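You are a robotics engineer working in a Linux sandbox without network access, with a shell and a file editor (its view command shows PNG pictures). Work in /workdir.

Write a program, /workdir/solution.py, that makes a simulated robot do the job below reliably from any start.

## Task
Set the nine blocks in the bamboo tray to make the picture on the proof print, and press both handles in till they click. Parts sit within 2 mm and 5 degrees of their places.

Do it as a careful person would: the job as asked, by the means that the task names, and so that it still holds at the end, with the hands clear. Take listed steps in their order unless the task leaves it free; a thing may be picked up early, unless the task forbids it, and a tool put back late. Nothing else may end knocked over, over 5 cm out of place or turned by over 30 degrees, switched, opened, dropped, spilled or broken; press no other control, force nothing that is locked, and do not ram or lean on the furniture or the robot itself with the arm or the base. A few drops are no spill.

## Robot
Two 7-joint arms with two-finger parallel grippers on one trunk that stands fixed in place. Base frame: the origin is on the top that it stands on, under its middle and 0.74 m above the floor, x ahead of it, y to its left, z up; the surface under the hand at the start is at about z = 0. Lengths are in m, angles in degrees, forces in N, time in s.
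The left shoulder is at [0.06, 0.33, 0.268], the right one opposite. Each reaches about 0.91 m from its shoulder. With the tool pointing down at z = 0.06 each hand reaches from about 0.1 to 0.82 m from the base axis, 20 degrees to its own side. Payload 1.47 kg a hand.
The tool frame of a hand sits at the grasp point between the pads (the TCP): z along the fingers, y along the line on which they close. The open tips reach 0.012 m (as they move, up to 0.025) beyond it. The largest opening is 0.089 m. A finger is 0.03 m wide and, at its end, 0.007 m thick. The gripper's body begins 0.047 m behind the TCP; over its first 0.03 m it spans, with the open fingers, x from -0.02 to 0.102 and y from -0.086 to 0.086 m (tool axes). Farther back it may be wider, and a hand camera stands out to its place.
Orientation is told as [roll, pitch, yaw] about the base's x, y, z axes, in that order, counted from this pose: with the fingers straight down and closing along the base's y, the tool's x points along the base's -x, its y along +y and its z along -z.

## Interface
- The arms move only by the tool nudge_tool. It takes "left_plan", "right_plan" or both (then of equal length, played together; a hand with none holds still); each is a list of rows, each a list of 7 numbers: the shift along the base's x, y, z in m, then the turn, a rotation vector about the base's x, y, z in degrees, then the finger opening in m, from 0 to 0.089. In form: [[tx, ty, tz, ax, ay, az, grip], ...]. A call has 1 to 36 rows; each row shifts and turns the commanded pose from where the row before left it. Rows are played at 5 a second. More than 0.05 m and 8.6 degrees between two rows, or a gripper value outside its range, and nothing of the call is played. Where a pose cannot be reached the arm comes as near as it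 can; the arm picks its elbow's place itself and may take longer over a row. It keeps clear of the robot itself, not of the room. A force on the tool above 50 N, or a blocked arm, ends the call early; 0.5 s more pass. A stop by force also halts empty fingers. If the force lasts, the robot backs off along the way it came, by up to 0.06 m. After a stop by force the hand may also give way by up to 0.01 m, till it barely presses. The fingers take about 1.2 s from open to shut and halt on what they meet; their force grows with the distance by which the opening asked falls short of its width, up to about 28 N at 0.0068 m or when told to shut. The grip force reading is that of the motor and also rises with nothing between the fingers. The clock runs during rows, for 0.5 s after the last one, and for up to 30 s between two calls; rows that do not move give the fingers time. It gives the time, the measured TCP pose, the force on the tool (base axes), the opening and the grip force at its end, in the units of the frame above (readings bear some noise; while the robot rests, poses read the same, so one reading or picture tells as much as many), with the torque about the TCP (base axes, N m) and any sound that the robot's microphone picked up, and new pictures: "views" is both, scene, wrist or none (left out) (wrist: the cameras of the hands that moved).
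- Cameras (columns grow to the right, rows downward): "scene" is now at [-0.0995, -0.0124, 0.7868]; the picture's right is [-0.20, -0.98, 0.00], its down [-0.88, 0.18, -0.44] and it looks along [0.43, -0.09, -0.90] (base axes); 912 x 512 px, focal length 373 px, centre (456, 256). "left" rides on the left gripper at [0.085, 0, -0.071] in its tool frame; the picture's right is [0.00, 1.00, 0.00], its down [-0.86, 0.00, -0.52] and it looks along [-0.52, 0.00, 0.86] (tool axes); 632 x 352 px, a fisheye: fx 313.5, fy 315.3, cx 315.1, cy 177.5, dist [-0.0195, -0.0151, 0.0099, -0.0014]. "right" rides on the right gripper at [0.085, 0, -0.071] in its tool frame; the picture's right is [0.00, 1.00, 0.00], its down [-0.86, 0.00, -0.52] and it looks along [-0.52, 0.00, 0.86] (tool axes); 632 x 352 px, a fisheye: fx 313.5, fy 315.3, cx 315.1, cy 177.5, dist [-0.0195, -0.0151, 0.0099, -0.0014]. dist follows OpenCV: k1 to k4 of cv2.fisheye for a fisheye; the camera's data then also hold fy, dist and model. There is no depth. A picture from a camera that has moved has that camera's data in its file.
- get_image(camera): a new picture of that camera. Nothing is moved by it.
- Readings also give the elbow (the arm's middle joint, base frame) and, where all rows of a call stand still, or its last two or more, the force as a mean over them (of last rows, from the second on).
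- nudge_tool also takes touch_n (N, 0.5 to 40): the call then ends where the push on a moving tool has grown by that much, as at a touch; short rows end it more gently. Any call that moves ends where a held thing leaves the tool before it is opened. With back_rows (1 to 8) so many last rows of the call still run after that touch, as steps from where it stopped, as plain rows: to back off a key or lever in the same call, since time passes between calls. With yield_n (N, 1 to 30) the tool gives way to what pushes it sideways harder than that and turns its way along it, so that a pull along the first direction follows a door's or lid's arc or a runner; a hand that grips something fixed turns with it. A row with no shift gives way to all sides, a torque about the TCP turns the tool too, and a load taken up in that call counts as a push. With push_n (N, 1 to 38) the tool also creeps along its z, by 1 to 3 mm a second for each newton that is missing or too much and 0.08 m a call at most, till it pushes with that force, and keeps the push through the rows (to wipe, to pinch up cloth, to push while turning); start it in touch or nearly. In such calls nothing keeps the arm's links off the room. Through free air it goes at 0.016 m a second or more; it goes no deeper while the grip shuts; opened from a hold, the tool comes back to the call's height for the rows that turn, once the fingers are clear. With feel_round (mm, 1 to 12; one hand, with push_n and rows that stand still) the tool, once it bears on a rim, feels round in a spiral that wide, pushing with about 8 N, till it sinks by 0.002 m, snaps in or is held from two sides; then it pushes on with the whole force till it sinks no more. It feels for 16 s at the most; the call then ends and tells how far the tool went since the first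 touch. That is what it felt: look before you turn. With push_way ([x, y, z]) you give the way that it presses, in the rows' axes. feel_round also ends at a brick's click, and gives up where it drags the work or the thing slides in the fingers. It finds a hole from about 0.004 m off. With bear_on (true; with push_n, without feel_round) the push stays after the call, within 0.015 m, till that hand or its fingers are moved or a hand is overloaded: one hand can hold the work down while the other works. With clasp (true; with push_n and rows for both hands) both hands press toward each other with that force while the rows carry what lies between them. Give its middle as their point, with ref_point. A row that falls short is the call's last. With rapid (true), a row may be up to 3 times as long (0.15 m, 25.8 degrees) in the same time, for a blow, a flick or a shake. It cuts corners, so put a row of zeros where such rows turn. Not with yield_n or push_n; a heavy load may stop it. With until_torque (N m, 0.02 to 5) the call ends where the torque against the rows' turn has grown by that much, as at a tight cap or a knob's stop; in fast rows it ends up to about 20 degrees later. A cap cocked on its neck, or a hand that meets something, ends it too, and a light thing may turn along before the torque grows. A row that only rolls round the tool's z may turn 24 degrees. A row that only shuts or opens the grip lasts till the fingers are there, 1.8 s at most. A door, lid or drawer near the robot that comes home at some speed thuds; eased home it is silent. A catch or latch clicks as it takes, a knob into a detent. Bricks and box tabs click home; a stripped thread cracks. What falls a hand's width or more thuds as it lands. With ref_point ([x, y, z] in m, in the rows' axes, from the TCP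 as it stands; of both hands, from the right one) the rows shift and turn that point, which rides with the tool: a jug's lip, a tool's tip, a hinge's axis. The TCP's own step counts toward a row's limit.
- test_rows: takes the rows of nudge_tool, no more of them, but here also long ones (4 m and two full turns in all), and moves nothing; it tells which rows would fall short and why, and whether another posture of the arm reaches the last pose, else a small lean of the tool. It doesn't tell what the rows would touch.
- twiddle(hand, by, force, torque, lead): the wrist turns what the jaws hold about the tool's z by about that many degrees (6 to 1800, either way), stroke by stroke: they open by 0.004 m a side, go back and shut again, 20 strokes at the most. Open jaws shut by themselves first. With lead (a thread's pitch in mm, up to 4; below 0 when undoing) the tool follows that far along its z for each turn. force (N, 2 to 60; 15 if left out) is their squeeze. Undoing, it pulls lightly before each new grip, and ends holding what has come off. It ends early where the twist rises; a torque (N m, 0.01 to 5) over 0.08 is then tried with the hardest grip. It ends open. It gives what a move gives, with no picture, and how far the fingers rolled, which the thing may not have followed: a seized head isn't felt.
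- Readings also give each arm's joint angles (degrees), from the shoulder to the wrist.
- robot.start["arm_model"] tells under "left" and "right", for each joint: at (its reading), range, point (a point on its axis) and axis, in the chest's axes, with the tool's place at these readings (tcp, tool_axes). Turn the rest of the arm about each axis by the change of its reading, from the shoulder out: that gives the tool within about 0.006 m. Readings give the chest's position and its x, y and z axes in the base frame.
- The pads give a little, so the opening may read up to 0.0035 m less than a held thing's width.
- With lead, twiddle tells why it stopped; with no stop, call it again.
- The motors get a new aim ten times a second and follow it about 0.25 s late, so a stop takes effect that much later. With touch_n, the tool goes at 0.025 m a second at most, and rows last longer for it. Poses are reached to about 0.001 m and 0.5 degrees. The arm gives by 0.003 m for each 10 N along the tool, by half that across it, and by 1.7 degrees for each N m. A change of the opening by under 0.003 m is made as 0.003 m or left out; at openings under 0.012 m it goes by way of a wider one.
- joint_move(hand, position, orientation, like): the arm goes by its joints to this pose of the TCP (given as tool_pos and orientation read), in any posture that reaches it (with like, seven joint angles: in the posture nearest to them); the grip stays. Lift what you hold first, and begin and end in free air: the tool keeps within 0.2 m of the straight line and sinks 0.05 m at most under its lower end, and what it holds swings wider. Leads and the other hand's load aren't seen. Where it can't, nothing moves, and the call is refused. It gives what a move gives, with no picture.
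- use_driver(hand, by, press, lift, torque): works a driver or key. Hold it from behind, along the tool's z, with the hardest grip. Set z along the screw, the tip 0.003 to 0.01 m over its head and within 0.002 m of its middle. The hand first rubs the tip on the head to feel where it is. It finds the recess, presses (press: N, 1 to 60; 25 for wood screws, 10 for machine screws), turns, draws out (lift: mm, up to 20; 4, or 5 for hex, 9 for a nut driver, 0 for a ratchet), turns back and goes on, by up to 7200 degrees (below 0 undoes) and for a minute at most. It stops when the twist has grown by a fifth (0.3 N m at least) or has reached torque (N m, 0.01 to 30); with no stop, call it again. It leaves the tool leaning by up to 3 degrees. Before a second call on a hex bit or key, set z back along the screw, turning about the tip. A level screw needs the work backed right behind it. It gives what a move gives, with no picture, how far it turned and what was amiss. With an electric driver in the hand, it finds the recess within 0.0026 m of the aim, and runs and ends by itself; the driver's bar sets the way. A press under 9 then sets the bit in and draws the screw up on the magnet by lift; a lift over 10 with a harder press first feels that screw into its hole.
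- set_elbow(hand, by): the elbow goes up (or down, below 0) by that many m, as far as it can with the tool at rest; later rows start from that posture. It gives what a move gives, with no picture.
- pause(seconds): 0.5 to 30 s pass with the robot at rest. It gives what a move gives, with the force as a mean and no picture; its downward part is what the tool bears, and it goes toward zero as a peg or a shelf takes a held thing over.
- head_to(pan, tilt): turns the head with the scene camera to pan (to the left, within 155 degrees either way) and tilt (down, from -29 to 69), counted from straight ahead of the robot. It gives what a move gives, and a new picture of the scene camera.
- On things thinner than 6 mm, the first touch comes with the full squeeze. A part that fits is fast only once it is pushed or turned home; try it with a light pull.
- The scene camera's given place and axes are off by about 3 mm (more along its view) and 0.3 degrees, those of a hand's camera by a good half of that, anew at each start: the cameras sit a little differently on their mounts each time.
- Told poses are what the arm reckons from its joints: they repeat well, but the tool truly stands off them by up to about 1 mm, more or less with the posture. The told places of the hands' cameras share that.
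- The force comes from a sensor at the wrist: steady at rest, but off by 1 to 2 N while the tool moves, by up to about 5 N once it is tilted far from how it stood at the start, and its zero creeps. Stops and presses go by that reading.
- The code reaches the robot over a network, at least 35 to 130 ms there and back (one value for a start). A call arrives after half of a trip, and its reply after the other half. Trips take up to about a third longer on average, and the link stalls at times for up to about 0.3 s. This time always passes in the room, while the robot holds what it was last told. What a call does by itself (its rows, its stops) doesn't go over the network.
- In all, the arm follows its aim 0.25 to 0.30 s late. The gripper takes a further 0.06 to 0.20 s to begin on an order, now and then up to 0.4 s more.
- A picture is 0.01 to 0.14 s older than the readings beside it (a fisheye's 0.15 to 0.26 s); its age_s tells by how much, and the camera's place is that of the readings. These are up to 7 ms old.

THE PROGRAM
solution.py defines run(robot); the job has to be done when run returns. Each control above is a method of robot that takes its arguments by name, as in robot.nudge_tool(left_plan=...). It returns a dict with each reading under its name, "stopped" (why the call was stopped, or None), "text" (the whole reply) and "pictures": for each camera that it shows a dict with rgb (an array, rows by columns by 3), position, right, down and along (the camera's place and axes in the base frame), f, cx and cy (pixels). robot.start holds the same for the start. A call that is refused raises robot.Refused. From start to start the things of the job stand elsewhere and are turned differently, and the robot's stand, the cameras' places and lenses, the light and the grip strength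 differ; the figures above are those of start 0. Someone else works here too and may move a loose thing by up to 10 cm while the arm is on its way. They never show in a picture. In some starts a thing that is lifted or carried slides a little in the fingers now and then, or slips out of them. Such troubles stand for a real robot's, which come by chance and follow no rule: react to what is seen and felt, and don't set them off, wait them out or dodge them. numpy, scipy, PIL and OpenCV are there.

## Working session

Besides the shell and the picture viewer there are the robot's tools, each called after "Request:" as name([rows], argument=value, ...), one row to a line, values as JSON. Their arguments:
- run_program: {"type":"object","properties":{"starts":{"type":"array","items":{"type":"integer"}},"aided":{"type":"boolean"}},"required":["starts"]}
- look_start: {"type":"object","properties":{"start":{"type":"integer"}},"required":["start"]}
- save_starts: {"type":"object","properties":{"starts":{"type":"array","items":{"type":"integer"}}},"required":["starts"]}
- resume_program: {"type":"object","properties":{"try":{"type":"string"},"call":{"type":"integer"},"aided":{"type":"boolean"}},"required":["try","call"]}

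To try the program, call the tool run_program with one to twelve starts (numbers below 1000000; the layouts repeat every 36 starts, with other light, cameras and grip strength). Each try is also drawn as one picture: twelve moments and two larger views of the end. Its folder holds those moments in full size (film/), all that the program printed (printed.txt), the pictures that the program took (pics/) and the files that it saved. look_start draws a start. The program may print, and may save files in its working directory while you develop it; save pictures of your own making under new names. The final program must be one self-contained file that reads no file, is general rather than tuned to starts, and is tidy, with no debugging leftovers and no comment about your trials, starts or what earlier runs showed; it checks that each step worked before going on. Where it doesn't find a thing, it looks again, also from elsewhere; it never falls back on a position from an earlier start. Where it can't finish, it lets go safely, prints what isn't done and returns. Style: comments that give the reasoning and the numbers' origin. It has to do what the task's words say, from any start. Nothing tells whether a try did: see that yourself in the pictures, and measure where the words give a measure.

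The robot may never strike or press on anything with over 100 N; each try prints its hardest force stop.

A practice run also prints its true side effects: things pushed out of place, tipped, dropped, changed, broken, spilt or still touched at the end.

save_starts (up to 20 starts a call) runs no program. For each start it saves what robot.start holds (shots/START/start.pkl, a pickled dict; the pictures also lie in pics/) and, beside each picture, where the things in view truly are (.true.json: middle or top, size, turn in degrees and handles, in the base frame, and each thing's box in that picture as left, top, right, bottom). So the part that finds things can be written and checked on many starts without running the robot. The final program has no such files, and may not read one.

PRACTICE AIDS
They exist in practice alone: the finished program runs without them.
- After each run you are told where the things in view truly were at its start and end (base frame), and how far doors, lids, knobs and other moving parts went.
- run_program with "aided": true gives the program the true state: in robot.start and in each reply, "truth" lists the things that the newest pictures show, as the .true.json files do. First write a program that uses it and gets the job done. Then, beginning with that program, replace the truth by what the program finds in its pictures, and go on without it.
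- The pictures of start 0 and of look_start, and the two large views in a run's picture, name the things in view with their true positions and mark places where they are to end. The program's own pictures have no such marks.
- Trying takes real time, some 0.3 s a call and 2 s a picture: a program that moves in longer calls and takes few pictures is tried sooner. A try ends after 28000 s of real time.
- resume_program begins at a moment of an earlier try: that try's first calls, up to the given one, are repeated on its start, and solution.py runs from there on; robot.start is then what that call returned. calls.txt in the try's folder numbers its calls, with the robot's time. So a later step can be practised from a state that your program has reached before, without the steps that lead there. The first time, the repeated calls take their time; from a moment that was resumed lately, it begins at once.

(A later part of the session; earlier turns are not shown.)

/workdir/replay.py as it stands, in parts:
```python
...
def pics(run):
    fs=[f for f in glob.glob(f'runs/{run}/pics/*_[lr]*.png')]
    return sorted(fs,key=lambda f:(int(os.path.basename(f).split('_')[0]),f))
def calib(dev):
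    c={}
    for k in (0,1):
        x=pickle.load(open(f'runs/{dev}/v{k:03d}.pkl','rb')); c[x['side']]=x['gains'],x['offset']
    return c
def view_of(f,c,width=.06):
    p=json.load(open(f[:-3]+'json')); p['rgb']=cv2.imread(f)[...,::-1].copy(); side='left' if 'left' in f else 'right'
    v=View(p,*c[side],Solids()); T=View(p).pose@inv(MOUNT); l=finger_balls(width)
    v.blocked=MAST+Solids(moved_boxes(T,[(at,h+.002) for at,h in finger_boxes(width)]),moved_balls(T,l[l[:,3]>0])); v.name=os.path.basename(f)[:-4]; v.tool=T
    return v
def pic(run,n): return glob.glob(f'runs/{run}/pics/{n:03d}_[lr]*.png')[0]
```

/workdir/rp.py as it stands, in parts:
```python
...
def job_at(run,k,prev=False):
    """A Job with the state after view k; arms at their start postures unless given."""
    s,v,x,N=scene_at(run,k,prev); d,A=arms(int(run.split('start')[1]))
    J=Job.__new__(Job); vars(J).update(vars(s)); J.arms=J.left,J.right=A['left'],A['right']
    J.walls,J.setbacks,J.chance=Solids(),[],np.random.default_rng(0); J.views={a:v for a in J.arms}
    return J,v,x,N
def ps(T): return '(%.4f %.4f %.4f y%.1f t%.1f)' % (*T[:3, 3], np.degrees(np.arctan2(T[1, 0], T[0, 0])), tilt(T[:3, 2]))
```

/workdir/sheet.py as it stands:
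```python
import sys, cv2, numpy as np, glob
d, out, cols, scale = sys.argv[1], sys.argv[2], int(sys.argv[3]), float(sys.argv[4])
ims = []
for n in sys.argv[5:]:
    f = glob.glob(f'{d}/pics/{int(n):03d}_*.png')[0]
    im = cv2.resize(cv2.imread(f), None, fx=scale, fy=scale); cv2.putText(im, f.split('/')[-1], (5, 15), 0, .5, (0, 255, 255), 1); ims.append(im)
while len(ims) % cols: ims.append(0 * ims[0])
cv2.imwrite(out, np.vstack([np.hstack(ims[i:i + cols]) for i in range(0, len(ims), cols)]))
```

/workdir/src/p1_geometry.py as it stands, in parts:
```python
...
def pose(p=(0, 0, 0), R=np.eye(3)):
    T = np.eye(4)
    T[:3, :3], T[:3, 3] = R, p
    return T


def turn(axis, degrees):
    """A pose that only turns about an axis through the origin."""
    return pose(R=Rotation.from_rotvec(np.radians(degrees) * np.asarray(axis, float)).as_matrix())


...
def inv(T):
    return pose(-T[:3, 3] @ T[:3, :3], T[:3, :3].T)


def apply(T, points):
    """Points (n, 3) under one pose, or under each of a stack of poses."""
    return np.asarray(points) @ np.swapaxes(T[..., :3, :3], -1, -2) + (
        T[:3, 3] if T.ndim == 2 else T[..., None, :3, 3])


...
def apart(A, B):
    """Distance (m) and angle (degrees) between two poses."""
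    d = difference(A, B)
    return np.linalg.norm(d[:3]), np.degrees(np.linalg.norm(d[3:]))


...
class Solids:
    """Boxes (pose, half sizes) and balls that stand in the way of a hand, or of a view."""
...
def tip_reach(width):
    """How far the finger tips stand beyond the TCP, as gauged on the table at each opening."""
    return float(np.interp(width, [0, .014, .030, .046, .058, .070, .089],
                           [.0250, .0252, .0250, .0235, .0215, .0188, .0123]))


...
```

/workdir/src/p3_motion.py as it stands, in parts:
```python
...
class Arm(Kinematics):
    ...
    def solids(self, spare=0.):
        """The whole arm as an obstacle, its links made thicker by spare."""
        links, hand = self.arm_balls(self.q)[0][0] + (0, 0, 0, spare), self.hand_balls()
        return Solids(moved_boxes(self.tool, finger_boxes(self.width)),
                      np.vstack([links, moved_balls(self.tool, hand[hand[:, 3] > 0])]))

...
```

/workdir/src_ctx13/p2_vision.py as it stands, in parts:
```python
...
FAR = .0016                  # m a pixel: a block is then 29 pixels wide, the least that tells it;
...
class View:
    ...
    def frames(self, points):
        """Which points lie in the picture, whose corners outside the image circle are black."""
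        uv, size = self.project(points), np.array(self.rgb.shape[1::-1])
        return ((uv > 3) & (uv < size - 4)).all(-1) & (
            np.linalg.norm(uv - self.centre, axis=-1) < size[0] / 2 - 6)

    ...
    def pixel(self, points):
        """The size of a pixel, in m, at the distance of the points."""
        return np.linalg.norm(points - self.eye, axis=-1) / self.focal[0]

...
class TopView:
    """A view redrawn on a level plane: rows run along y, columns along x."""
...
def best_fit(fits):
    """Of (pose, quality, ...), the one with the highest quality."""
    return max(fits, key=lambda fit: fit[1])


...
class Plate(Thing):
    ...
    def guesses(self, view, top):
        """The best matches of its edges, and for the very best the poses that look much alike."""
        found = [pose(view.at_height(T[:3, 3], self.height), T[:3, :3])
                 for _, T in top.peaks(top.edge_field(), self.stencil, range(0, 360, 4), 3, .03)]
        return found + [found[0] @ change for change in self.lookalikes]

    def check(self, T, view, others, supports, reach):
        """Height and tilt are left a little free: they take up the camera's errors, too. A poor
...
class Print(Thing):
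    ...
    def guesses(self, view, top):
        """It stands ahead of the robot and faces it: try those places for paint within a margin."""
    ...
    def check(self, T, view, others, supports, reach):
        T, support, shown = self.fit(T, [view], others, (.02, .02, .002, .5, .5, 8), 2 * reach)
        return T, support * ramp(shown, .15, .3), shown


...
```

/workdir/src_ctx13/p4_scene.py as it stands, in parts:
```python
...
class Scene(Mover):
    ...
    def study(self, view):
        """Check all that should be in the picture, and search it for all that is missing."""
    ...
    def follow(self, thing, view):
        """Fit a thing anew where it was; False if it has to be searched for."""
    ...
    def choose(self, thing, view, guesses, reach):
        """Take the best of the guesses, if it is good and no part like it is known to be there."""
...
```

```bash
cd /workdir && cat dev.py; cat replay.py
```

```text
# ======================= development hooks (not part of the final program) =======================
import pickle, time, sys
np.set_printoptions(precision=3, suppress=True, linewidth=220)
LOG = open('log.txt', 'w')
COL = 'blue white yellow green red orange teal purple pink'.split()
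S = {}
def log(*a):
    print('%6.1f' % S.get('t', 0), *a, file=LOG, flush=True)
def dd(A, B): return np.round(difference(A, B) * [1e3, 1e3, 1e3, 57.3, 57.3, 57.3], 1)
def short(t):
    n = t.name
    return COL[(int(n[13]) - 1) * 3 + int(n[-1]) - 1] if n.startswith('block in') else 'back' if 'face' in n else n
def yw(T): return np.degrees(np.arctan2(-T[0, 1], T[1, 1]))
def ps(T): return '(%.4f %.4f %.4f y%.1f t%.1f)' % (*T[:3, 3], yw(T), tilt(T[:3, 2]))
def truth_err(t, T):
    tr = S.get('truth') or []
    key = {'print': None, 'tray': 'bamboo tray', 'board': None}.get(t.name, 'tray handle' if 'handle' in t.name else short(t) + ' picture block')
    c = [x for x in tr if x['name'] == key or short(t) == 'back' and 'block' in x['name']]
    if not c: return ''
    x = min(c, key=lambda x: np.linalg.norm(x['centre'] - T[:3, 3]))
    e = (T[:3, 3] - x['centre'] - (.008 * Z if t.name == 'tray' else 0)) * 1e3
    return 'err %.1f %.1f %.1f yaw %.1f tilt %.0f' % (*e, (yw(T) - x['yaw'] + 90) % 180 - 90, x['tilt'])
class Spy:
    def __init__(self, robot): self.r = robot; self.start = robot.start; self.Refused = robot.Refused
    def __getattr__(self, control):
        def f(**a):
            S['n'] = S.get('n', 0) + 1
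            try: r = getattr(self.r, control)(**a)
            except self.Refused as e:
                if control == 'joint_move':
                    h = a['hand'] + '_joint angles'; S.setdefault('jm', []).append((a['hand'], S['last'][h], a['like'], None, str(e), 0))
                    log('  REFUSED', S['n'], a['hand'], str(e)[:22], 'from', S['last'][h], 'like', np.round(a['like']))
                else: log('  REFUSED', S['n'], control, e)
                raise
            if r.get('truth'): S['truth'] = r['truth']
            if control == 'get_image': return r
            if control == 'joint_move':
                h = a['hand'] + '_joint angles'; dq = np.abs(np.subtract(r[h], a['like'])).max()
                S.setdefault('jm', []).append((a['hand'], S['last'][h] if 'last' in S else None, a['like'], r[h], r['stopped'], r['time'] - S.get('t', 0)))
                pickle.dump(S['jm'], open('jm.pkl', 'wb'))
                if dq > 20 and not r['stopped']: log('  POSTURE', S['n'], a['hand'], 'from', S['last'][h], 'like', np.round(a['like']), 'got', r[h], '%.1fs' % (r['time'] - S['t']))
            S['t'] = r['time']; S['last'] = r
            extra = [l for l in r['text'].split('\n') if 'heard' in l or 'short' in l]
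            if (r['stopped'] and 'as much as was asked' not in str(r['stopped'])) or extra:
                log('  CALL', S['n'], control, extra, str(r['stopped'])[:110], r['left_tool_pos'], r['right_tool_pos'], *([r['left_ft_force'], r['right_ft_force']] if 'snap' in r['text'] else []))
            return r
        return f
_take = Scene.take_in
def take_in(self, arm, picture):
    k = S['k'] = S.get('k', -1) + 1
    before = {t: (t.pose, t.missing) for t in self.things}; t0 = time.process_time()
    v = _take(self, arm, picture); v.k = k
    ch = []
    for t in self.things:
        p, m = before.get(t, (None, True))
        if t.missing and not m: ch.append('LOST ' + short(t))
        elif not t.missing and t.in_hand is None and t.seat is None and (m or p is None or apart(p, t.pose)[0] > .006):
            ch.append(('found ' if m else 'MOVED %.0f ' % (1e3 * apart(p, t.pose)[0])) + short(t) + ps(t.pose) + truth_err(t, t.pose))
    log('view', k, 'call', S.get('n', 0), arm.side, 'eye', v.eye, '%.1fs' % (time.process_time() - t0), *ch)
    pickle.dump(dict(pic={a: (cv2.imencode('.png', b)[1] if a == 'rgb' else b) for a, b in picture.items()}, gains=self.gains[arm], offset=self.offsets[arm], side=arm.side, tool=arm.tool, width=arm.width,
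                     blocked=(v.blocked.boxes, v.blocked.balls), truth=S.get('truth'),
                     things={short(t): (t.pose, t.missing, t.in_hand, t.seat) for t in self.things}), open('v%03d.pkl' % k, 'wb'))
    return v
Scene.take_in = take_in
_init = Trouble.__init__
def tinit(self, *a):
    Exception.__init__(self, *a); log('  TROUBLE', *a); S.setdefault('tr', []).append(str(a[0]))
Trouble.__init__ = tinit; Slip.__init__ = tinit
def wrap(name, before=None, after=None):
    f = getattr(Job, name)
    def g(self, *a, **k):
        if before: before(self, *a)
        r = f(self, *a, **k)
        if after: after(self, r, *a)
        return r
    setattr(Job, name, g)
def gs(g): return 'cost %.0f yaw %.0f lean %.0f at %s open %.3f' % (g.cost, np.degrees(np.arctan2(g.at[1, 1], g.at[0, 1])), tilt(-g.at[:3, 2]), g.at[:3, 3], g.opening)
wrap('pick', before=lambda s, p: log('== PICK', short(p)))
wrap('close_on', before=lambda s, a, p, g: log('  close_on', a.side, short(p), ps(p.pose), truth_err(p, p.pose), gs(g)), after=lambda s, r, a, p, g: abs(a.width - p.width) > .0008 and log('  held width', a.width))
wrap('touch_down', after=lambda s, r, a, T, b: log('  touch z %.4f' % a.tool[2, 3], 'off', dd(T, a.tool), 'F', a.force, S['last']['stopped'] is not None))
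def _lb(s, a, *v): S['ih'] = a.load.in_hand
wrap('fit_load', before=_lb, after=lambda s, r, a, *v: log('  in hand change', dd(S['ih'], a.load.in_hand), truth_err(a.load, a.load.pose), 'tray', ps(s.tray.pose)))
def _off(s, r, a, *h):
    p = a.load; log('  OFF', min((dd(p.pose, s.tray.pose @ pose(p.depth * Z) @ q) for q in p.seats), key=lambda d: np.abs(d).sum()))
wrap('sight_block', after=_off); wrap('sight_handle', after=_off)
wrap('finger_on', after=lambda s, r, p, *a: S.setdefault('proud', []).append(round(1e3 * r[1], 1)))
wrap('drag_free', before=lambda s, p: log('  DRAG', short(p), ps(p.pose), truth_err(p, p.pose)), after=lambda s, r, p: log('  dragged to', ps(p.pose)))
wrap('note_seat', before=lambda s, p, seat: log('  SEAT' if seat is not None else '  UNSEAT', short(p), truth_err(p, s.tray.pose @ seat) if seat is not None else ''))
wrap('drops_in', after=lambda s, r, a, seat: log('  drops in', r))
wrap('inspect', before=lambda s: (log('== INSPECT'), S.update(proud=[])), after=lambda s, r: log('  PROUD', np.array(S['proud'])))
wrap('hold_tray', after=lambda s, r, a, seat: log('  HOLD jut %.0f' % (1e3 * (abs((inv(s.board.pose) @ s.tray.pose @ seat)[1, 3]) - BOARD[1])), a.side, ps(a.tool), a.force))
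wrap('hand_over', before=lambda s, a: log('  HANDOVER from', a.side), after=lambda s, r, a: log('  handed; width', r.width, 'F', r.force))
wrap('set_aside', before=lambda s, a: log('  SET ASIDE', short(a.load)))
wrap('press', before=lambda s, a: S.update(f0=a.force, p0=a.tool[:3, 3], t0=s.time))
wrap('press_home', before=lambda s, a, p, q: log('  PRESS', ps(p.pose), truth_err(p, p.pose)))
from rp import *
import json,os
def pics(run):
    fs=[f for f in glob.glob(f'runs/{run}/pics/*_[lr]*.png')]
    return sorted(fs,key=lambda f:(int(os.path.basename(f).split('_')[0]),f))
def calib(dev):
    c={}
    for k in (0,1):
        x=pickle.load(open(f'runs/{dev}/v{k:03d}.pkl','rb')); c[x['side']]=x['gains'],x['offset']
    return c
def view_of(f,c,width=.06):
    p=json.load(open(f[:-3]+'json')); p['rgb']=cv2.imread(f)[...,::-1].copy(); side='left' if 'left' in f else 'right'
    v=View(p,*c[side],Solids()); T=View(p).pose@inv(MOUNT); l=finger_balls(width)
    v.blocked=MAST+Solids(moved_boxes(T,[(at,h+.002) for at,h in finger_boxes(width)]),moved_balls(T,l[l[:,3]>0])); v.name=os.path.basename(f)[:-4]; v.tool=T
    return v
def pic(run,n): return glob.glob(f'runs/{run}/pics/{n:03d}_[lr]*.png')[0]
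```

```bash
cd /workdir && export OMP_NUM_THREADS=1 && grep -n "handle" runs/053_start195/log.txt | head -30; ls runs/052_start195/pics/*.png | sed 's/.*\///;s/.png//' | awk -F_ '$1>=660 && $1<=1060' | tr '\n' ' '
```

```text
5:  33.0 view 4 call 13 right eye [ 0.191 -0.273  0.325] 5.3s found board(0.2568 -0.3322 0.0210 y-94.7 t0.0) found blue(0.4286 -0.2619 0.0068 y54.6 t1.2)err -2.4 -0.9 0.8 yaw -0.4 tilt 0 found teal(0.2839 -0.2042 0.0195 y98.8 t5.5)err -2.1 -1.2 2.5 yaw 1.8 tilt 0 found handle 1(0.2875 -0.3241 0.0347 y9.0 t0.1)err -0.5 -1.1 -0.3 yaw 0.0 tilt 0
7:  48.7 view 6 call 20 right eye [ 0.052 -0.05   0.325] 3.5s found orange(0.1873 0.1881 0.0171 y40.8 t0.8)err 0.3 1.1 0.1 yaw -0.2 tilt 0 found handle 2(0.1555 -0.1687 0.0178 y102.0 t90.0)err -0.5 1.3 -0.2 yaw -77.0 tilt 90
215: 798.4 == PICK handle 1
219: 815.9   close_on right handle 1 (0.2890 -0.3226 0.0348 y9.3 t0.1) err 1.0 0.4 -0.2 yaw 0.3 tilt 0 cost 0 yaw 0 lean 0 at [-0.     0.019  0.033] open 0.030
234: 870.2   SEAT handle 1 err 0.6 0.1 -1.0 yaw -0.2 tilt 0
235: 871.3 == PICK handle 2
238: 892.0   close_on right handle 2 (0.1570 -0.1693 0.0180 y101.8 t90.0) err 1.0 0.7 0.0 yaw -77.2 tilt 90 cost 20 yaw 45 lean 90 at [ 0.021 -0.015  0.016] open 0.030
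242: 915.7   close_on left handle 2 (0.3215 -0.1005 0.1080 y-64.7 t44.9) err 0.5 -0.5 -1.0 yaw 0.3 tilt 45 cost 0 yaw 0 lean 0 at [-0.     0.019  0.033] open 0.030
255: 982.8   SEAT handle 2 err 0.3 -0.7 -1.4 yaw -0.1 tilt 0
1005_right 1012_right 1015_right 1028_left 1043_right 664_right 674_left 677_right 700_left 703_left 713_left 716_left 727_right 730_right 741_right 744_right 754_right 758_right 768_right 771_right 777_right 780_right 833_right 885_right 888_right 893_right 902_left 905_left 914_left 917_left 929_right 932_right 942_right 945_right 955_right 959_right 970_right 973_right 981_right 984_right 996_left 999_left 
```

```bash
cd /workdir && export OMP_NUM_THREADS=1 && cat > t_195.py <<'EOF'
from replay import *
run,dev='052_start195','053_start195'; c=calib(dev)
ks=sorted(int(f[-7:-4]) for f in glob.glob(f'runs/{dev}/v*.pkl'))
k0=[k for k in ks if all(t[3] is not None for n,t in lv(dev,k)[1]['things'].items() if n in COL) and 'pink' in lv(dev,k)[1]['things']][0]
J,v,x,N=job_at(dev,k0); J.edges_too=False
print(k0,[ps(h.pose) for h in J.handles], ps(J.tray.pose), ps(J.board.pose))
for f in pics(run):
    n=int(os.path.basename(f).split('_')[0])
    if n<660 or n>1060: continue
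    v=view_of(f,c,.03)
    J.study(v); s=v.name+' eye '+str(np.round(v.eye,2))
    for h in J.handles:
        if h.pose is not None and v.frames(h.pose[None,:3,3]).all() and v.pixel(h.pose[:3,3])<FAR:
            T,q,sh=J.check(h,h.pose,v,.004)
            s+=' | %s %s%s %s q%.2f sh%.2f'%(h.name[-1],'seen' if h.seen_in is v else '----',' MISSING' if h.missing else '',ps(h.pose),q,sh)
    print(s)
EOF
python3 t_195.py
```

```text
80 ['(0.2870 -0.3196 0.0346 y10.3 t1.9)', '(0.1558 -0.1684 0.0175 y-18.4 t90.1)'] (0.2775 -0.0264 0.0262 y-1.1 t0.2) (0.2593 -0.3265 0.0210 y-94.5 t0.0)
664_right eye [ 0.17 -0.13  0.21]
674_left eye [ 0.36 -0.03  0.19]
677_right eye [ 0.17 -0.13  0.15]
700_left eye [ 0.21 -0.24  0.18] | 2 seen (0.1559 -0.1705 0.0178 y-171.6 t90.0) q0.74 sh1.00
703_left eye [ 0.21 -0.23  0.13] | 2 seen (0.1567 -0.1703 0.0176 y-124.9 t90.1) q0.68 sh1.00
713_left eye [ 0.18 -0.06  0.18] | 1 ---- (0.2870 -0.3196 0.0346 y10.3 t1.9) q0.00 sh0.00 | 2 seen (0.1563 -0.1693 0.0175 y-143.4 t90.0) q0.68 sh0.90
716_left eye [ 0.18 -0.07  0.13] | 2 seen (0.1566 -0.1687 0.0180 y-164.7 t90.0) q0.47 sh0.81
727_right eye [ 0.21 -0.25  0.18] | 2 seen (0.1561 -0.1703 0.0179 y-161.4 t90.0) q0.78 sh1.00
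730_right eye [ 0.21 -0.23  0.13] | 2 seen (0.1560 -0.1703 0.0176 y-96.5 t90.2) q0.68 sh1.00
741_right eye [ 0.17 -0.06  0.18] | 1 ---- (0.2870 -0.3196 0.0346 y10.3 t1.9) q0.00 sh0.00 | 2 seen (0.1564 -0.1695 0.0178 y-148.8 t90.0) q0.63 sh0.90
744_right eye [ 0.18 -0.08  0.13] | 2 ---- MISSING (0.1564 -0.1695 0.0178 y-148.8 t90.0) q0.34 sh0.81
754_right eye [ 0.1  -0.1   0.18] | 1 ---- (0.2870 -0.3196 0.0346 y10.3 t1.9) q0.00 sh0.40 | 2 seen (0.1565 -0.1696 0.0176 y170.5 t90.0) q0.71 sh1.00
758_right eye [ 0.1  -0.09  0.13] | 2 seen (0.1563 -0.1686 0.0181 y-146.6 t90.0) q0.47 sh0.82
768_right eye [ 0.07 -0.22  0.18] | 1 ---- (0.2870 -0.3196 0.0346 y10.3 t1.9) q0.00 sh1.00 | 2 seen (0.1565 -0.1697 0.0179 y105.7 t89.9) q0.65 sh0.82
771_right eye [ 0.07 -0.2   0.13] | 1 ---- (0.2870 -0.3196 0.0346 y10.3 t1.9) q0.00 sh0.58 | 2 seen (0.1564 -0.1696 0.0180 y8.0 t90.0) q0.60 sh0.87
777_right eye [ 0.18 -0.06  0.27] | 1 ---- (0.2870 -0.3196 0.0346 y10.3 t1.9) q0.00 sh0.43 | 2 seen (0.1564 -0.1696 0.0180 y8.0 t90.0) q0.79 sh1.00
780_right eye [ 0.13 -0.02  0.27] | 2 seen (0.1564 -0.1696 0.0180 y8.0 t90.0) q0.77 sh1.00
833_right eye [ 0.18 -0.    0.27] | 1 ---- (0.2870 -0.3196 0.0346 y10.3 t1.9) q0.00 sh1.00 | 2 seen (0.1564 -0.1696 0.0180 y8.0 t90.0) q0.52 sh0.59
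885_right eye [ 0.14 -0.25  0.18] | 2 seen (0.1566 -0.1703 0.0178 y47.2 t89.9) q0.73 sh1.00
888_right eye [ 0.14 -0.25  0.13] | 2 seen (0.1569 -0.1698 0.0175 y-51.8 t90.2) q0.71 sh1.00
893_right eye [ 0.25 -0.1   0.3 ] | 1 ---- (0.2870 -0.3196 0.0346 y10.3 t1.9) q0.00 sh1.00 | 2 seen (0.1569 -0.1698 0.0175 y-51.8 t90.2) q0.77 sh1.00
902_left eye [ 0.09 -0.16  0.18] | 1 ---- (0.2870 -0.3196 0.0346 y10.3 t1.9) q0.00 sh1.00 | 2 seen (0.1565 -0.1697 0.0180 y34.6 t90.0) q0.59 sh0.96
905_left eye [ 0.09 -0.17  0.13] | 1 ---- (0.2870 -0.3196 0.0346 y10.3 t1.9) q0.00 sh1.00 | 2 seen (0.1561 -0.1693 0.0178 y5.8 t90.0) q0.58 sh0.84
914_left eye [ 0.25 -0.13  0.18] | 1 ---- (0.2870 -0.3196 0.0346 y10.3 t1.9) q0.00 sh1.00 | 2 seen (0.1573 -0.1697 0.0178 y-161.5 t90.0) q0.62 sh0.91
917_left eye [ 0.25 -0.14  0.13] | 1 ---- (0.2870 -0.3196 0.0346 y10.3 t1.9) q0.00 sh0.51 | 2 seen (0.1575 -0.1696 0.0178 y-166.2 t90.0) q0.58 sh0.87
929_right eye [ 0.23 -0.17  0.18] | 2 seen (0.1571 -0.1701 0.0180 y-176.3 t90.0) q0.62 sh0.96
932_right eye [ 0.23 -0.17  0.13] | 2 seen (0.1571 -0.1698 0.0176 y72.1 t90.0) q0.70 sh0.84
942_right eye [ 0.05 -0.17  0.18] | 1 ---- (0.2870 -0.3196 0.0346 y10.3 t1.9) q0.00 sh1.00 | 2 seen (0.1575 -0.1695 0.0180 y33.4 t89.9) q0.65 sh0.91
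945_right eye [ 0.06 -0.18  0.13] | 1 ---- (0.2870 -0.3196 0.0346 y10.3 t1.9) q0.00 sh0.93 | 2 seen (0.1576 -0.1697 0.0180 y23.4 t90.0) q0.57 sh0.86
955_right eye [ 0.25 -0.13  0.18] | 1 ---- (0.2870 -0.3196 0.0346 y10.3 t1.9) q0.00 sh1.00 | 2 seen (0.1571 -0.1699 0.0177 y-160.4 t90.0) q0.65 sh0.89
959_right eye [ 0.25 -0.14  0.13] | 1 ---- (0.2870 -0.3196 0.0346 y10.3 t1.9) q0.00 sh0.42 | 2 seen (0.1570 -0.1695 0.0180 y-177.2 t90.0) q0.57 sh0.86
970_right eye [ 0.17 -0.07  0.18] | 1 ---- (0.2870 -0.3196 0.0346 y10.3 t1.9) q0.00 sh0.00 | 2 seen (0.1570 -0.1689 0.0178 y-173.5 t90.0) q0.67 sh0.94
973_right eye [ 0.18 -0.08  0.13] | 2 seen (0.1572 -0.1688 0.0176 y-126.1 t90.0) q0.48 sh0.81
981_right eye [ 0.27 -0.21  0.18] | 1 ---- (0.2870 -0.3196 0.0346 y10.3 t1.9) q0.00 sh0.54 | 2 seen (0.1574 -0.1701 0.0181 y174.5 t90.0) q0.59 sh0.82
984_right eye [ 0.26 -0.19  0.13] | 2 seen (0.1567 -0.1686 0.0181 y80.2 t90.0) q0.57 sh0.86
996_left eye [ 0.17 -0.06  0.18] | 1 ---- (0.2870 -0.3196 0.0346 y10.3 t1.9) q0.00 sh0.00 | 2 seen (0.1576 -0.1691 0.0180 y-90.0 t90.0) q0.75 sh0.91
999_left eye [ 0.18 -0.07  0.13] | 2 seen (0.1576 -0.1688 0.0180 y-163.1 t90.0) q0.51 sh0.73
1005_right eye [ 0.23 -0.26  0.3 ] | 2 seen (0.1576 -0.1688 0.0180 y-163.1 t90.0) q0.86 sh1.00
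1012_right eye [ 0.13 -0.25  0.18] | 2 seen (0.1573 -0.1698 0.0180 y47.4 t89.9) q0.78 sh1.00
1015_right eye [ 0.14 -0.25  0.13] | 2 seen (0.1577 -0.1697 0.0174 y-33.2 t90.2) q0.70 sh1.00
1028_left eye [0.22 0.02 0.23] | 1 ---- (0.2870 -0.3196 0.0346 y10.3 t1.9) q0.00 sh1.00
1043_right eye [ 0.35 -0.11  0.27] | 2 ---- (0.1577 -0.1697 0.0174 y-33.2 t90.2) q0.00 sh1.00
```

```bash
cd /workdir && awk '$1>=690 && $1<=1030 {printf "%s:%s:%s ", $1,$2,substr($4,1,5)}' runs/052_start195/calls.txt | fold -w 220; echo; cat runs/052_start195/printed.txt; export OMP_NUM_THREADS=1; python3 sheet.py runs/052_start195 tmp/s195.png 3 0.8 700 703 716 730 758 771 780 833 888
```

```text
690:1122.4:nudge 691:1131.9:joint 692:1134.3:joint 693:1140.4:joint 694:1142.9:joint 695:1144.0:nudge 696:1145.1:pause 697:1145.2:get_i 698:1147.3:nudge 699:1148.4:pause 700:1148.5:get_i 701:1149.7:nudge 702:1151.1:nudge
 703:1153.0:nudge 704:1163.0:joint 705:1165.3:joint 706:1172.2:joint 707:1174.6:joint 708:1175.5:nudge 709:1176.6:pause 710:1176.8:get_i 711:1180.9:nudge 712:1182.1:pause 713:1182.2:get_i 714:1183.6:nudge 715:1185.7:nudg
e 716:1187.8:nudge 717:1190.2:joint 718:1191.4:pause 719:1191.5:get_i 720:1194.4:nudge 721:1195.5:pause 722:1195.7:get_i 723:1202.5:joint 724:1204.7:joint 725:1206.2:nudge 726:1208.6:nudge 727:1211.5:nudge 728:1213.5:nud
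ge 729:1214.8:joint 730:1215.8:nudge 731:1218.3:nudge 732:1221.3:nudge 733:1223.3:nudge 734:1224.7:nudge 735:1225.6:nudge 736:1227.9:nudge 737:1231.1:nudge 738:1233.1:nudge 739:1234.7:joint 740:1236.1:joint 741:1237.0:nu
dge 742:1239.3:nudge 743:1242.2:nudge 744:1244.1:nudge 745:1245.6:joint 746:1246.5:nudge 747:1248.8:nudge 748:1251.9:nudge 749:1253.8:nudge 750:1255.2:joint 751:1256.1:nudge 752:1258.5:nudge 753:1261.5:nudge 754:1263.4:n
udge 755:1266.0:joint 756:1268.3:joint 757:1269.2:nudge 758:1271.6:nudge 759:1274.5:nudge 760:1276.4:nudge 761:1277.8:nudge 762:1278.7:nudge 763:1281.1:nudge 764:1284.1:nudge 765:1286.0:nudge 766:1287.7:nudge 767:1288.5:
nudge 768:1290.9:nudge 769:1293.7:nudge 770:1295.4:nudge 771:1297.5:joint 772:1298.6:pause 773:1298.8:get_i 774:1304.2:joint 775:1305.1:nudge 776:1307.4:nudge 777:1310.5:nudge 778:1312.4:nudge 779:1314.1:nudge 780:1315.0
:nudge 781:1317.4:nudge 782:1320.2:nudge 783:1322.1:nudge 784:1323.8:nudge 785:1324.8:nudge 786:1327.1:nudge 787:1330.2:nudge 788:1332.1:nudge 789:1334.0:joint 790:1334.8:nudge 791:1337.2:nudge 792:1340.2:nudge 793:1342.
1:nudge 794:1343.5:nudge 795:1344.4:nudge 796:1346.8:nudge 797:1349.8:nudge 798:1351.7:nudge 799:1353.3:nudge 800:1354.2:nudge 801:1356.5:nudge 802:1359.5:nudge 803:1361.4:nudge 804:1363.1:joint 805:1364.0:nudge 806:1366
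.3:nudge 807:1369.3:nudge 808:1371.2:nudge 809:1372.7:nudge 810:1373.6:nudge 811:1376.0:nudge 812:1378.8:nudge 813:1380.8:nudge 814:1382.5:nudge 815:1383.4:nudge 816:1385.8:nudge 817:1388.6:nudge 818:1390.3:nudge 819:140
0.3:joint 820:1407.6:nudge 821:1409.1:nudge 822:1410.2:pause 823:1410.4:get_i 824:1412.6:nudge 825:1413.7:pause 826:1413.8:get_i 827:1417.9:nudge 828:1421.6:joint 829:1422.8:pause 830:1422.9:get_i 831:1430.0:joint 832:14
32.2:joint 833:1434.2:joint 834:1440.7:joint 835:1442.2:joint 836:1444.5:joint 837:1446.2:nudge 838:1447.3:pause 839:1447.5:get_i 840:1449.7:nudge 841:1450.8:pause 842:1450.9:get_i 843:1452.3:nudge 844:1454.3:nudge 845:1
456.3:nudge 846:1466.3:joint 847:1469.5:joint 848:1471.9:joint 849:1472.8:nudge 850:1473.9:pause 851:1474.0:get_i 852:1476.0:nudge 853:1477.1:pause 854:1477.3:get_i 855:1478.5:nudge 856:1480.4:nudge 857:1482.5:nudge 858:
1491.0:joint 859:1492.4:joint 860:1493.8:joint 861:1496.5:joint 862:1499.0:joint 863:1499.9:nudge 864:1501.0:pause 865:1501.2:get_i 866:1503.1:nudge 867:1504.3:pause 868:1504.4:get_i 869:1505.6:nudge 870:1507.7:nudge 871
:1509.8:nudge 872:1520.5:joint 873:1522.9:joint 874:1531.1:joint 875:1533.6:joint 876:1534.7:nudge 877:1535.8:pause 878:1536.0:get_i 879:1538.0:nudge 880:1539.1:pause 881:1539.3:get_i 882:1540.5:nudge 883:1542.6:nudge 88
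4:1544.7:nudge 885:1558.5:joint 886:1560.9:joint 887:1567.8:joint 888:1570.3:joint 889:1571.2:nudge 890:1572.3:pause 891:1572.4:get_i 892:1574.5:nudge 893:1575.6:pause 894:1575.8:get_i 895:1577.0:nudge 896:1579.0:nudge 8
97:1581.1:nudge 898:1593.2:joint 899:1595.1:joint 900:1597.0:joint 901:1604.7:joint 902:1607.4:joint 903:1608.7:nudge 904:1609.8:pause 905:1610.0:get_i 906:1612.0:nudge 907:1613.1:pause 908:1613.3:get_i 909:1614.5:nudge 
910:1615.6:nudge 911:1617.5:nudge 912:1628.9:joint 913:1630.6:joint 914:1631.9:nudge 915:1633.1:pause 916:1633.2:get_i 917:1637.4:nudge 918:1638.5:pause 919:1638.7:get_i 920:1639.8:nudge 921:1641.8:nudge 922:1643.9:nudge
 923:1656.5:joint 924:1658.8:joint 925:1665.1:joint 926:1666.7:joint 927:1668.3:joint 928:1669.6:nudge 929:1670.7:pause 930:1670.9:get_i 931:1672.8:nudge 932:1674.0:pause 933:1674.1:get_i 934:1676.0:nudge 935:1679.5:join
t 936:1681.3:joint 937:1683.0:joint 938:1684.1:pause 939:1684.2:get_i 940:1693.0:joint 941:1700.8:joint 942:1707.6:nudge 943:1708.9:nudge 944:1710.0:pause 945:1710.2:get_i 946:1712.2:nudge 947:1713.4:pause 948:1713.5:get
_i 949:1715.0:nudge 950:1717.8:nudge 951:1719.2:nudge 952:1720.5:nudge 953:1722.4:nudge 954:1725.5:joint 955:1727.2:joint 956:1728.8:joint 957:1730.8:joint 958:1732.6:joint 959:1733.5:nudge 960:1734.6:pause 961:1734.8:ge
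t_i 962:1737.2:joint 963:1739.0:joint 964:1744.5:joint 965:1745.9:joint 966:1747.3:joint 967:1750.0:joint 968:1752.8:joint 969:1759.2:nudge 970:1760.5:nudge 971:1762.5:nudge 972:1764.8:joint 973:1766.4:joint 974:1767.5:p
ause 975:1767.6:get_i 976:1774.0:joint 977:1775.2:nudge 978:1777.6:nudge 979:1780.5:nudge 980:1782.5:nudge 981:1784.2:nudge 982:1785.1:nudge 983:1787.5:nudge 984:1790.3:nudge 985:1792.2:nudge 986:1793.6:joint 987:1794.5:
nudge 988:1796.9:nudge 989:1799.9:nudge 990:1802.0:nudge 991:1803.4:joint 992:1804.7:joint 993:1805.6:nudge 994:1808.0:nudge 995:1810.9:nudge 996:1812.8:nudge 997:1814.2:joint 998:1815.1:nudge 999:1817.5:nudge 1000:1820.
4:nudge 1001:1822.3:nudge 1002:1823.8:joint 1003:1824.7:nudge 1004:1827.0:nudge 1005:1830.0:nudge 1006:1832.0:nudge 1007:1833.9:joint 1008:1835.6:joint 1009:1836.5:nudge 1010:1838.8:nudge 1011:1841.7:nudge 1012:1843.6:nu
dge 1013:1845.1:joint 1014:1846.0:nudge 1015:1848.3:nudge 1016:1851.2:nudge 1017:1853.1:nudge 1018:1854.5:joint 1019:1855.4:nudge 1020:1857.8:nudge 1021:1860.6:nudge 1022:1862.5:nudge 1023:1865.6:joint 1024:1866.8:pause 
1025:1866.9:get_i 1026:1873.2:nudge 1027:1874.1:nudge 1028:1876.5:nudge 1029:1879.5:nudge 1030:1881.4:nudge 
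Done: the nine blocks make the picture, and both handles have clicked home.
```

View /workdir/tmp/s195.png

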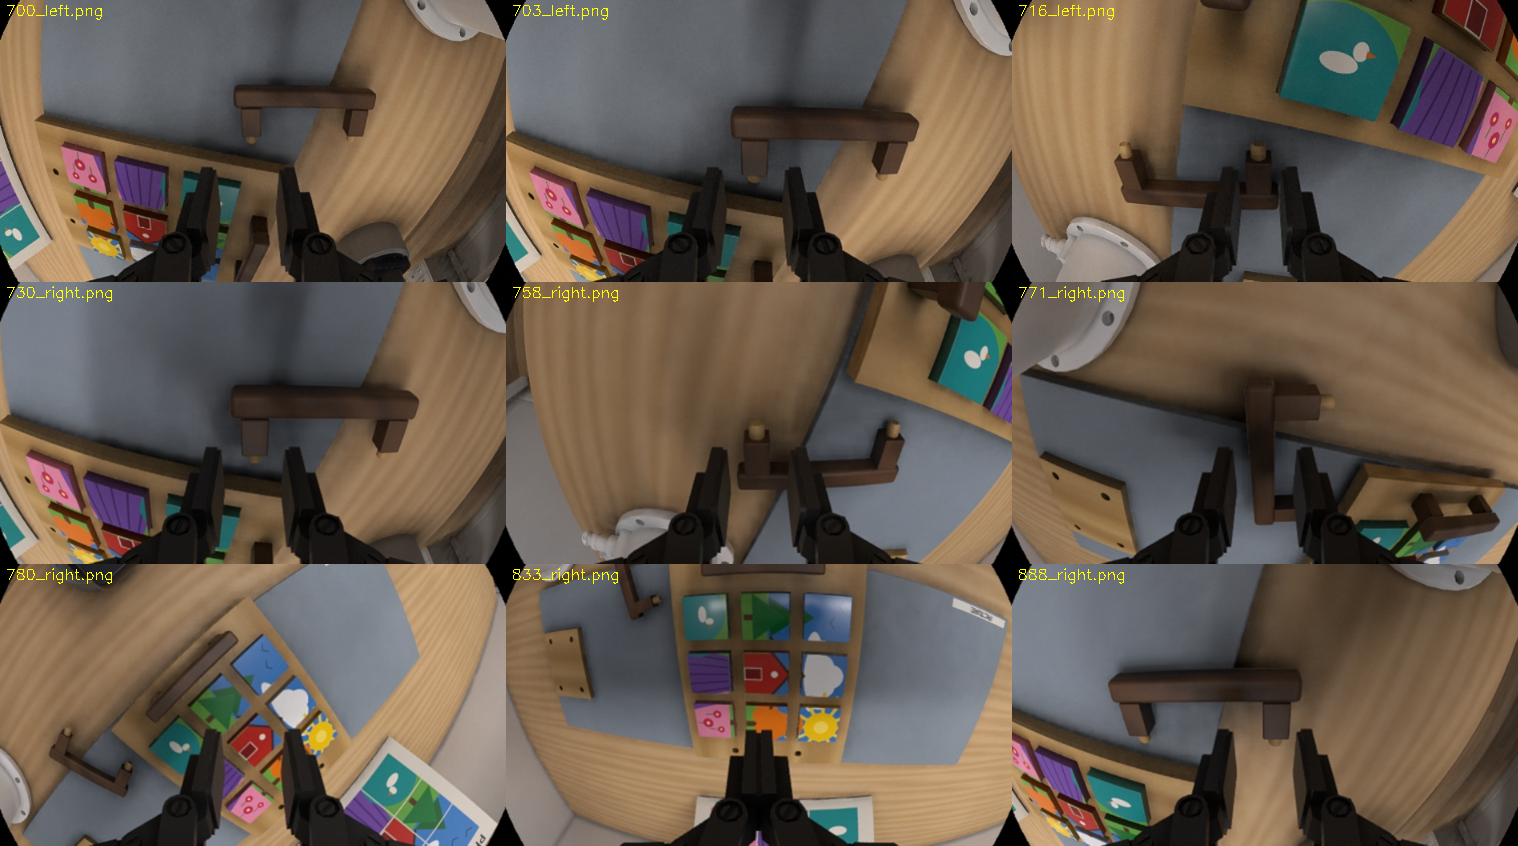

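```bash
cd /workdir && export OMP_NUM_THREADS=1 && cat > t_195b.py <<'EOF'
from replay import *
run,dev='052_start195','053_start195'; c=calib(dev)
J,v,x,N=job_at(dev,80); H=J.handles[1].pose
print(H)
for n in (703,716,730,744,758,771,888,905,917,932,945,959,973,984,999,1015):
    v=view_of(pic(run,n),c,.03); T=v.tool@pose(.03*Z); L=inv(H)@T
    tip=apply(T,tip_reach(.014)*Z)
    print(n,v.name[4:],'tip in world',np.round(tip*1e3,1),'tip in handle',np.round(apply(inv(H),tip)*1e3,1),'tool z',T[:3,2],'closing in handle',L[:3,1])
EOF
python3 t_195b.py; sed -n 1,3p runs/052_start195/calls.txt; ls runs/052_start195/film | head -20
```

```text
[[ 0.003 -0.979  0.202  0.156]
 [-0.001 -0.202 -0.979 -0.168]
 [ 1.     0.003 -0.002  0.018]
 [ 0.     0.     0.     1.   ]]
703 left tip in world [ 192.6 -147.     1.8] tip in handle [-15.6 -40.4 -13.6] tool z [ 0.004  0.003 -1.   ] closing in handle [-0.007  1.     0.024]
716 left tip in world [ 195.6 -157.8    1.1] tip in handle [-16.3 -41.1  -2.4] tool z [ 0.002 -0.001 -1.   ] closing in handle [ 0.004 -1.    -0.011]
730 right tip in world [ 193.3 -146.7    2.7] tip in handle [-14.8 -41.2 -13.7] tool z [ 0.002  0.001 -1.   ] closing in handle [-0.005  1.     0.01 ]
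744 right tip in world [ 195.3 -158.1    3.2] tip in handle [-14.3 -40.8  -2.2] tool z [-0.001  0.001 -1.   ] closing in handle [ 0.002 -1.    -0.007]
758 right tip in world [ 117.7 -174.8    2.7] tip in handle [-15.   38.6  -1.4] tool z [ 0.003 -0.003 -1.   ] closing in handle [ 0.005 -1.    -0.003]
771 right tip in world [ 149.2 -185.6    2.9] tip in handle [-14.7  10.   15.5] tool z [ 0.001 -0.    -1.   ] closing in handle [-0.002 -0.014 -1.   ]
888 right tip in world [ 120.3 -163.3    2.5] tip in handle [-15.2  33.7 -12.2] tool z [ 0.001 -0.003 -1.   ] closing in handle [-0.003  1.     0.01 ]
905 left tip in world [ 176.8 -185.     4.4] tip in handle [-13.  -17.3  20.4] tool z [ 0.048 -0.217 -0.975] closing in handle [-0.224  0.005 -0.975]
917 left tip in world [ 173.3 -185.6    4.6] tip in handle [-12.9 -13.7  20.4] tool z [ 0.05  -0.22  -0.974] closing in handle [ 0.227 -0.004  0.974]
932 right tip in world [ 144.7 -188.8    2.5] tip in handle [-15.1  14.9  17.8] tool z [ 0.001  0.004 -1.   ] closing in handle [-0.002 -0.006  1.   ]
945 right tip in world [ 151.7 -190.5    5.4] tip in handle [-12.2   8.5  20.8] tool z [ 0.049 -0.217 -0.975] closing in handle [-0.224  0.006 -0.974]
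959 right tip in world [ 173.  -186.4    5. ] tip in handle [-12.5 -13.2  21. ] tool z [ 0.045 -0.218 -0.975] closing in handle [ 0.224 -0.001  0.975]
973 right tip in world [ 197.3 -158.1    2.8] tip in handle [-14.6 -42.8  -1.8] tool z [ 0.001 -0.002 -1.   ] closing in handle [ 0.003 -1.    -0.005]
984 right tip in world [ 169.3 -178.7    4.8] tip in handle [-12.7 -11.2  12.8] tool z [-0.052  0.223 -0.973] closing in handle [-0.227 -0.018  0.974]
999 left tip in world [ 192.1 -160.5    0.9] tip in handle [-16.5 -37.2  -0.4] tool z [ 0.005 -0.002 -1.   ] closing in handle [ 0.008 -1.    -0.002]
1015 _right tip in world [ 116.1 -164.8    3. ] tip in handle [-14.7  38.1 -11.5] tool z [-0.001  0.002 -1.   ] closing in handle [-0.002  1.     0.032]
1 12.0 s nudge_tool
2 13.3 s nudge_tool
3 15.4 s joint_move
00_0s.png
01_79s.png
02_129s.png
03_206s.png
04_323s.png
05_495s.png
06_794s.png
07_983s.png
08_1212s.png
09_1494s.png
10_1836s.png
11_2168s.png
```

```bash
cd /workdir && export OMP_NUM_THREADS=1 && cat > t_195c.py <<'EOF'
from replay import *
run,dev='052_start195','053_start195'; c=calib(dev)
J,v,x,N=job_at(dev,11); J.edges_too=False
print('true-ish board',ps(J.board.pose))
for t in J.things:
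    t.pose,t.missing,t.blur=None,True,np.inf
J.tiles={}
last=None
for f in pics(run):
    n=int(os.path.basename(f).split('_')[0])
    if n>1060: break
    v=view_of(f,c,.089 if n<45 else .06)
    was=J.board.pose
    for th in (J.print,J.tray,J.board):
        if not J.follow(th,v):
            top=TopView(v,.022,Solids() if J.print.missing else J.print.solids())
            J.choose(th,v,th.guesses(v,top),.008)
    B=J.board
    if B.pose is not None and (was is None or apart(was,B.pose)[0]>.003 or n<50):
        print(v.name,'seen' if B.seen_in is v else '----',ps(B.pose),'q %.2f shown %.2f'%J.check(B,B.pose,v,.004)[1:],'blur %.4f'%B.blur)
EOF
python3 t_195c.py
```

```text
true-ish board (0.2554 -0.3326 0.0210 y-94.7 t0.0)
017_right seen (0.2570 -0.3323 0.0210 y-94.7 t0.0) q 0.77 shown 0.54 blur 0.0010
021_right seen (0.2556 -0.3315 0.0210 y-94.7 t0.0) q 0.82 shown 0.42 blur 0.0010
026_right seen (0.2556 -0.3315 0.0210 y-94.7 t0.0) q 0.69 shown 0.58 blur 0.0010
030_right seen (0.2574 -0.3273 0.0210 y-94.8 t0.0) q 0.70 shown 0.29 blur 0.0011
037_left ---- (0.2574 -0.3273 0.0210 y-94.8 t0.0) q 0.74 shown 0.47 blur 0.0011
041_left ---- (0.2574 -0.3273 0.0210 y-94.8 t0.0) q 0.69 shown 0.22 blur 0.0011
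045_left ---- (0.2574 -0.3273 0.0210 y-94.8 t0.0) q 0.61 shown 0.19 blur 0.0011
052_right seen (0.2556 -0.3323 0.0210 y-94.7 t0.0) q 0.77 shown 0.66 blur 0.0009
110_right seen (0.2565 -0.3264 0.0210 y-94.9 t0.0) q 0.63 shown 0.19 blur 0.0007
172_right seen (0.2564 -0.3309 0.0210 y-94.7 t0.0) q 0.83 shown 0.22 blur 0.0005
251_left seen (0.2557 -0.3333 0.0210 y-94.6 t0.0) q 0.89 shown 0.32 blur 0.0011
315_left seen (0.2569 -0.3293 0.0210 y-94.8 t0.0) q 0.89 shown 0.36 blur 0.0011
322_left seen (0.2552 -0.3324 0.0210 y-94.7 t0.0) q 0.80 shown 0.16 blur 0.0011
332_left seen (0.2575 -0.3294 0.0210 y-94.8 t0.0) q 0.80 shown 0.27 blur 0.0011
369_left seen (0.2592 -0.3343 0.0210 y-94.8 t0.0) q 0.70 shown 0.20 blur 0.0013
389_left seen (0.2572 -0.3301 0.0210 y-94.7 t0.0) q 0.70 shown 0.51 blur 0.0010
479_right seen (0.2551 -0.3318 0.0210 y-94.8 t0.0) q 0.76 shown 0.17 blur 0.0007
642_right seen (0.2548 -0.3296 0.0210 y-94.5 t0.0) q 0.77 shown 0.80 blur 0.0008
645_right seen (0.2577 -0.3309 0.0210 y-94.7 t0.0) q 0.68 shown 0.67 blur 0.0008
758_right seen (0.2542 -0.3312 0.0210 y-94.7 t0.0) q 0.64 shown 0.20 blur 0.0010
768_right seen (0.2524 -0.3262 0.0210 y-94.7 t0.0) q 0.69 shown 0.74 blur 0.0009
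771_right seen (0.2583 -0.3312 0.0210 y-94.4 t0.0) q 0.65 shown 0.65 blur 0.0008
902_left seen (0.2539 -0.3287 0.0210 y-94.5 t0.0) q 0.75 shown 0.73 blur 0.0009
905_left seen (0.2566 -0.3307 0.0210 y-94.9 t0.0) q 0.68 shown 0.68 blur 0.0008
```

```bash
cd /workdir && export OMP_NUM_THREADS=1 && cat > t_195d.py <<'EOF'
from replay import *
run,dev='052_start195','053_start195'; c=calib(dev)
J,v,x,N=job_at(dev,11); J.edges_too=False
B=J.board; T0=B.pose
for f in pics(run):
    n=int(os.path.basename(f).split('_')[0])
    if n>1060: break
    v=view_of(f,c,.089 if n<45 else .06)
    J.follow(J.tray,v)
    if v.pixel(T0[:3,3])>FAR: continue
    r=[J.check(B,T0@turn(Z,a),v,.004)[1:] for a in (0,90,180,270)]
    if max(q for q,_ in r[1:])>.5 or (r[0][0]<.62 and r[0][1]>.38):
        top=TopView(v,.022,J.print.solids())
        fits=[J.check(B,T,v,.008) for T in B.guesses(v,top)]
        b=best_fit(fits)
        print(v.name,' '.join('%.2f/%.2f'%q for q in r),'| search:',ps(b[0]),'%.2f/%.2f'%b[1:])
EOF
python3 t_195d.py
```

```text
172_right 0.90/0.18 0.07/0.24 0.51/0.18 0.08/0.22 | search: (0.2673 -0.1831 0.0201 y85.3 t0.8) 0.36/0.40
251_left 0.92/0.27 0.43/0.19 0.60/0.23 0.43/0.19 | search: (0.2841 0.0159 0.0211 y85.4 t0.3) 0.75/0.14
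261_left 0.88/0.42 0.40/0.27 0.58/0.37 0.47/0.25 | search: (0.2799 -0.0387 0.0207 y85.3 t0.4) 0.84/0.15
352_left 0.76/0.23 0.39/0.20 0.55/0.19 0.48/0.16 | search: (0.2335 -0.0706 0.0202 y89.0 t0.5) 0.40/0.50
492_right 0.59/0.28 0.20/0.33 0.51/0.20 0.00/0.36 | search: (0.3139 -0.1185 0.0203 y88.0 t0.5) 0.31/0.56
570_right 0.69/0.44 0.19/0.52 0.65/0.42 0.04/0.42 | search: (0.2567 -0.3316 0.0192 y-94.6 t0.4) 0.69/0.44
573_right 0.73/0.47 0.18/0.47 0.67/0.40 0.09/0.39 | search: (0.2572 -0.3309 0.0189 y-94.3 t1.0) 0.73/0.47
578_right 0.79/0.49 0.05/0.77 0.62/0.47 0.01/0.56 | search: (0.2559 -0.3297 0.0189 y-94.7 t0.5) 0.79/0.49
713_left 0.61/0.32 0.13/0.33 0.51/0.23 0.05/0.47 | search: (0.3258 -0.1709 0.0208 y88.8 t0.4) 0.29/0.52
741_right 0.59/0.31 0.10/0.32 0.51/0.22 0.03/0.47 | search: (0.3261 -0.1751 0.0211 y89.4 t0.7) 0.29/0.53
932_right 0.74/0.31 0.17/0.26 0.53/0.29 0.31/0.22 | search: (0.2565 -0.3325 0.0199 y-94.3 t1.0) 0.74/0.31
970_right 0.69/0.33 0.07/0.35 0.50/0.24 0.02/0.48 | search: (0.2515 -0.0668 0.0204 y88.5 t0.6) 0.27/0.33
996_left 0.74/0.32 0.07/0.33 0.57/0.24 0.04/0.47 | search: (0.2518 -0.0676 0.0202 y88.5 t0.4) 0.26/0.36
```

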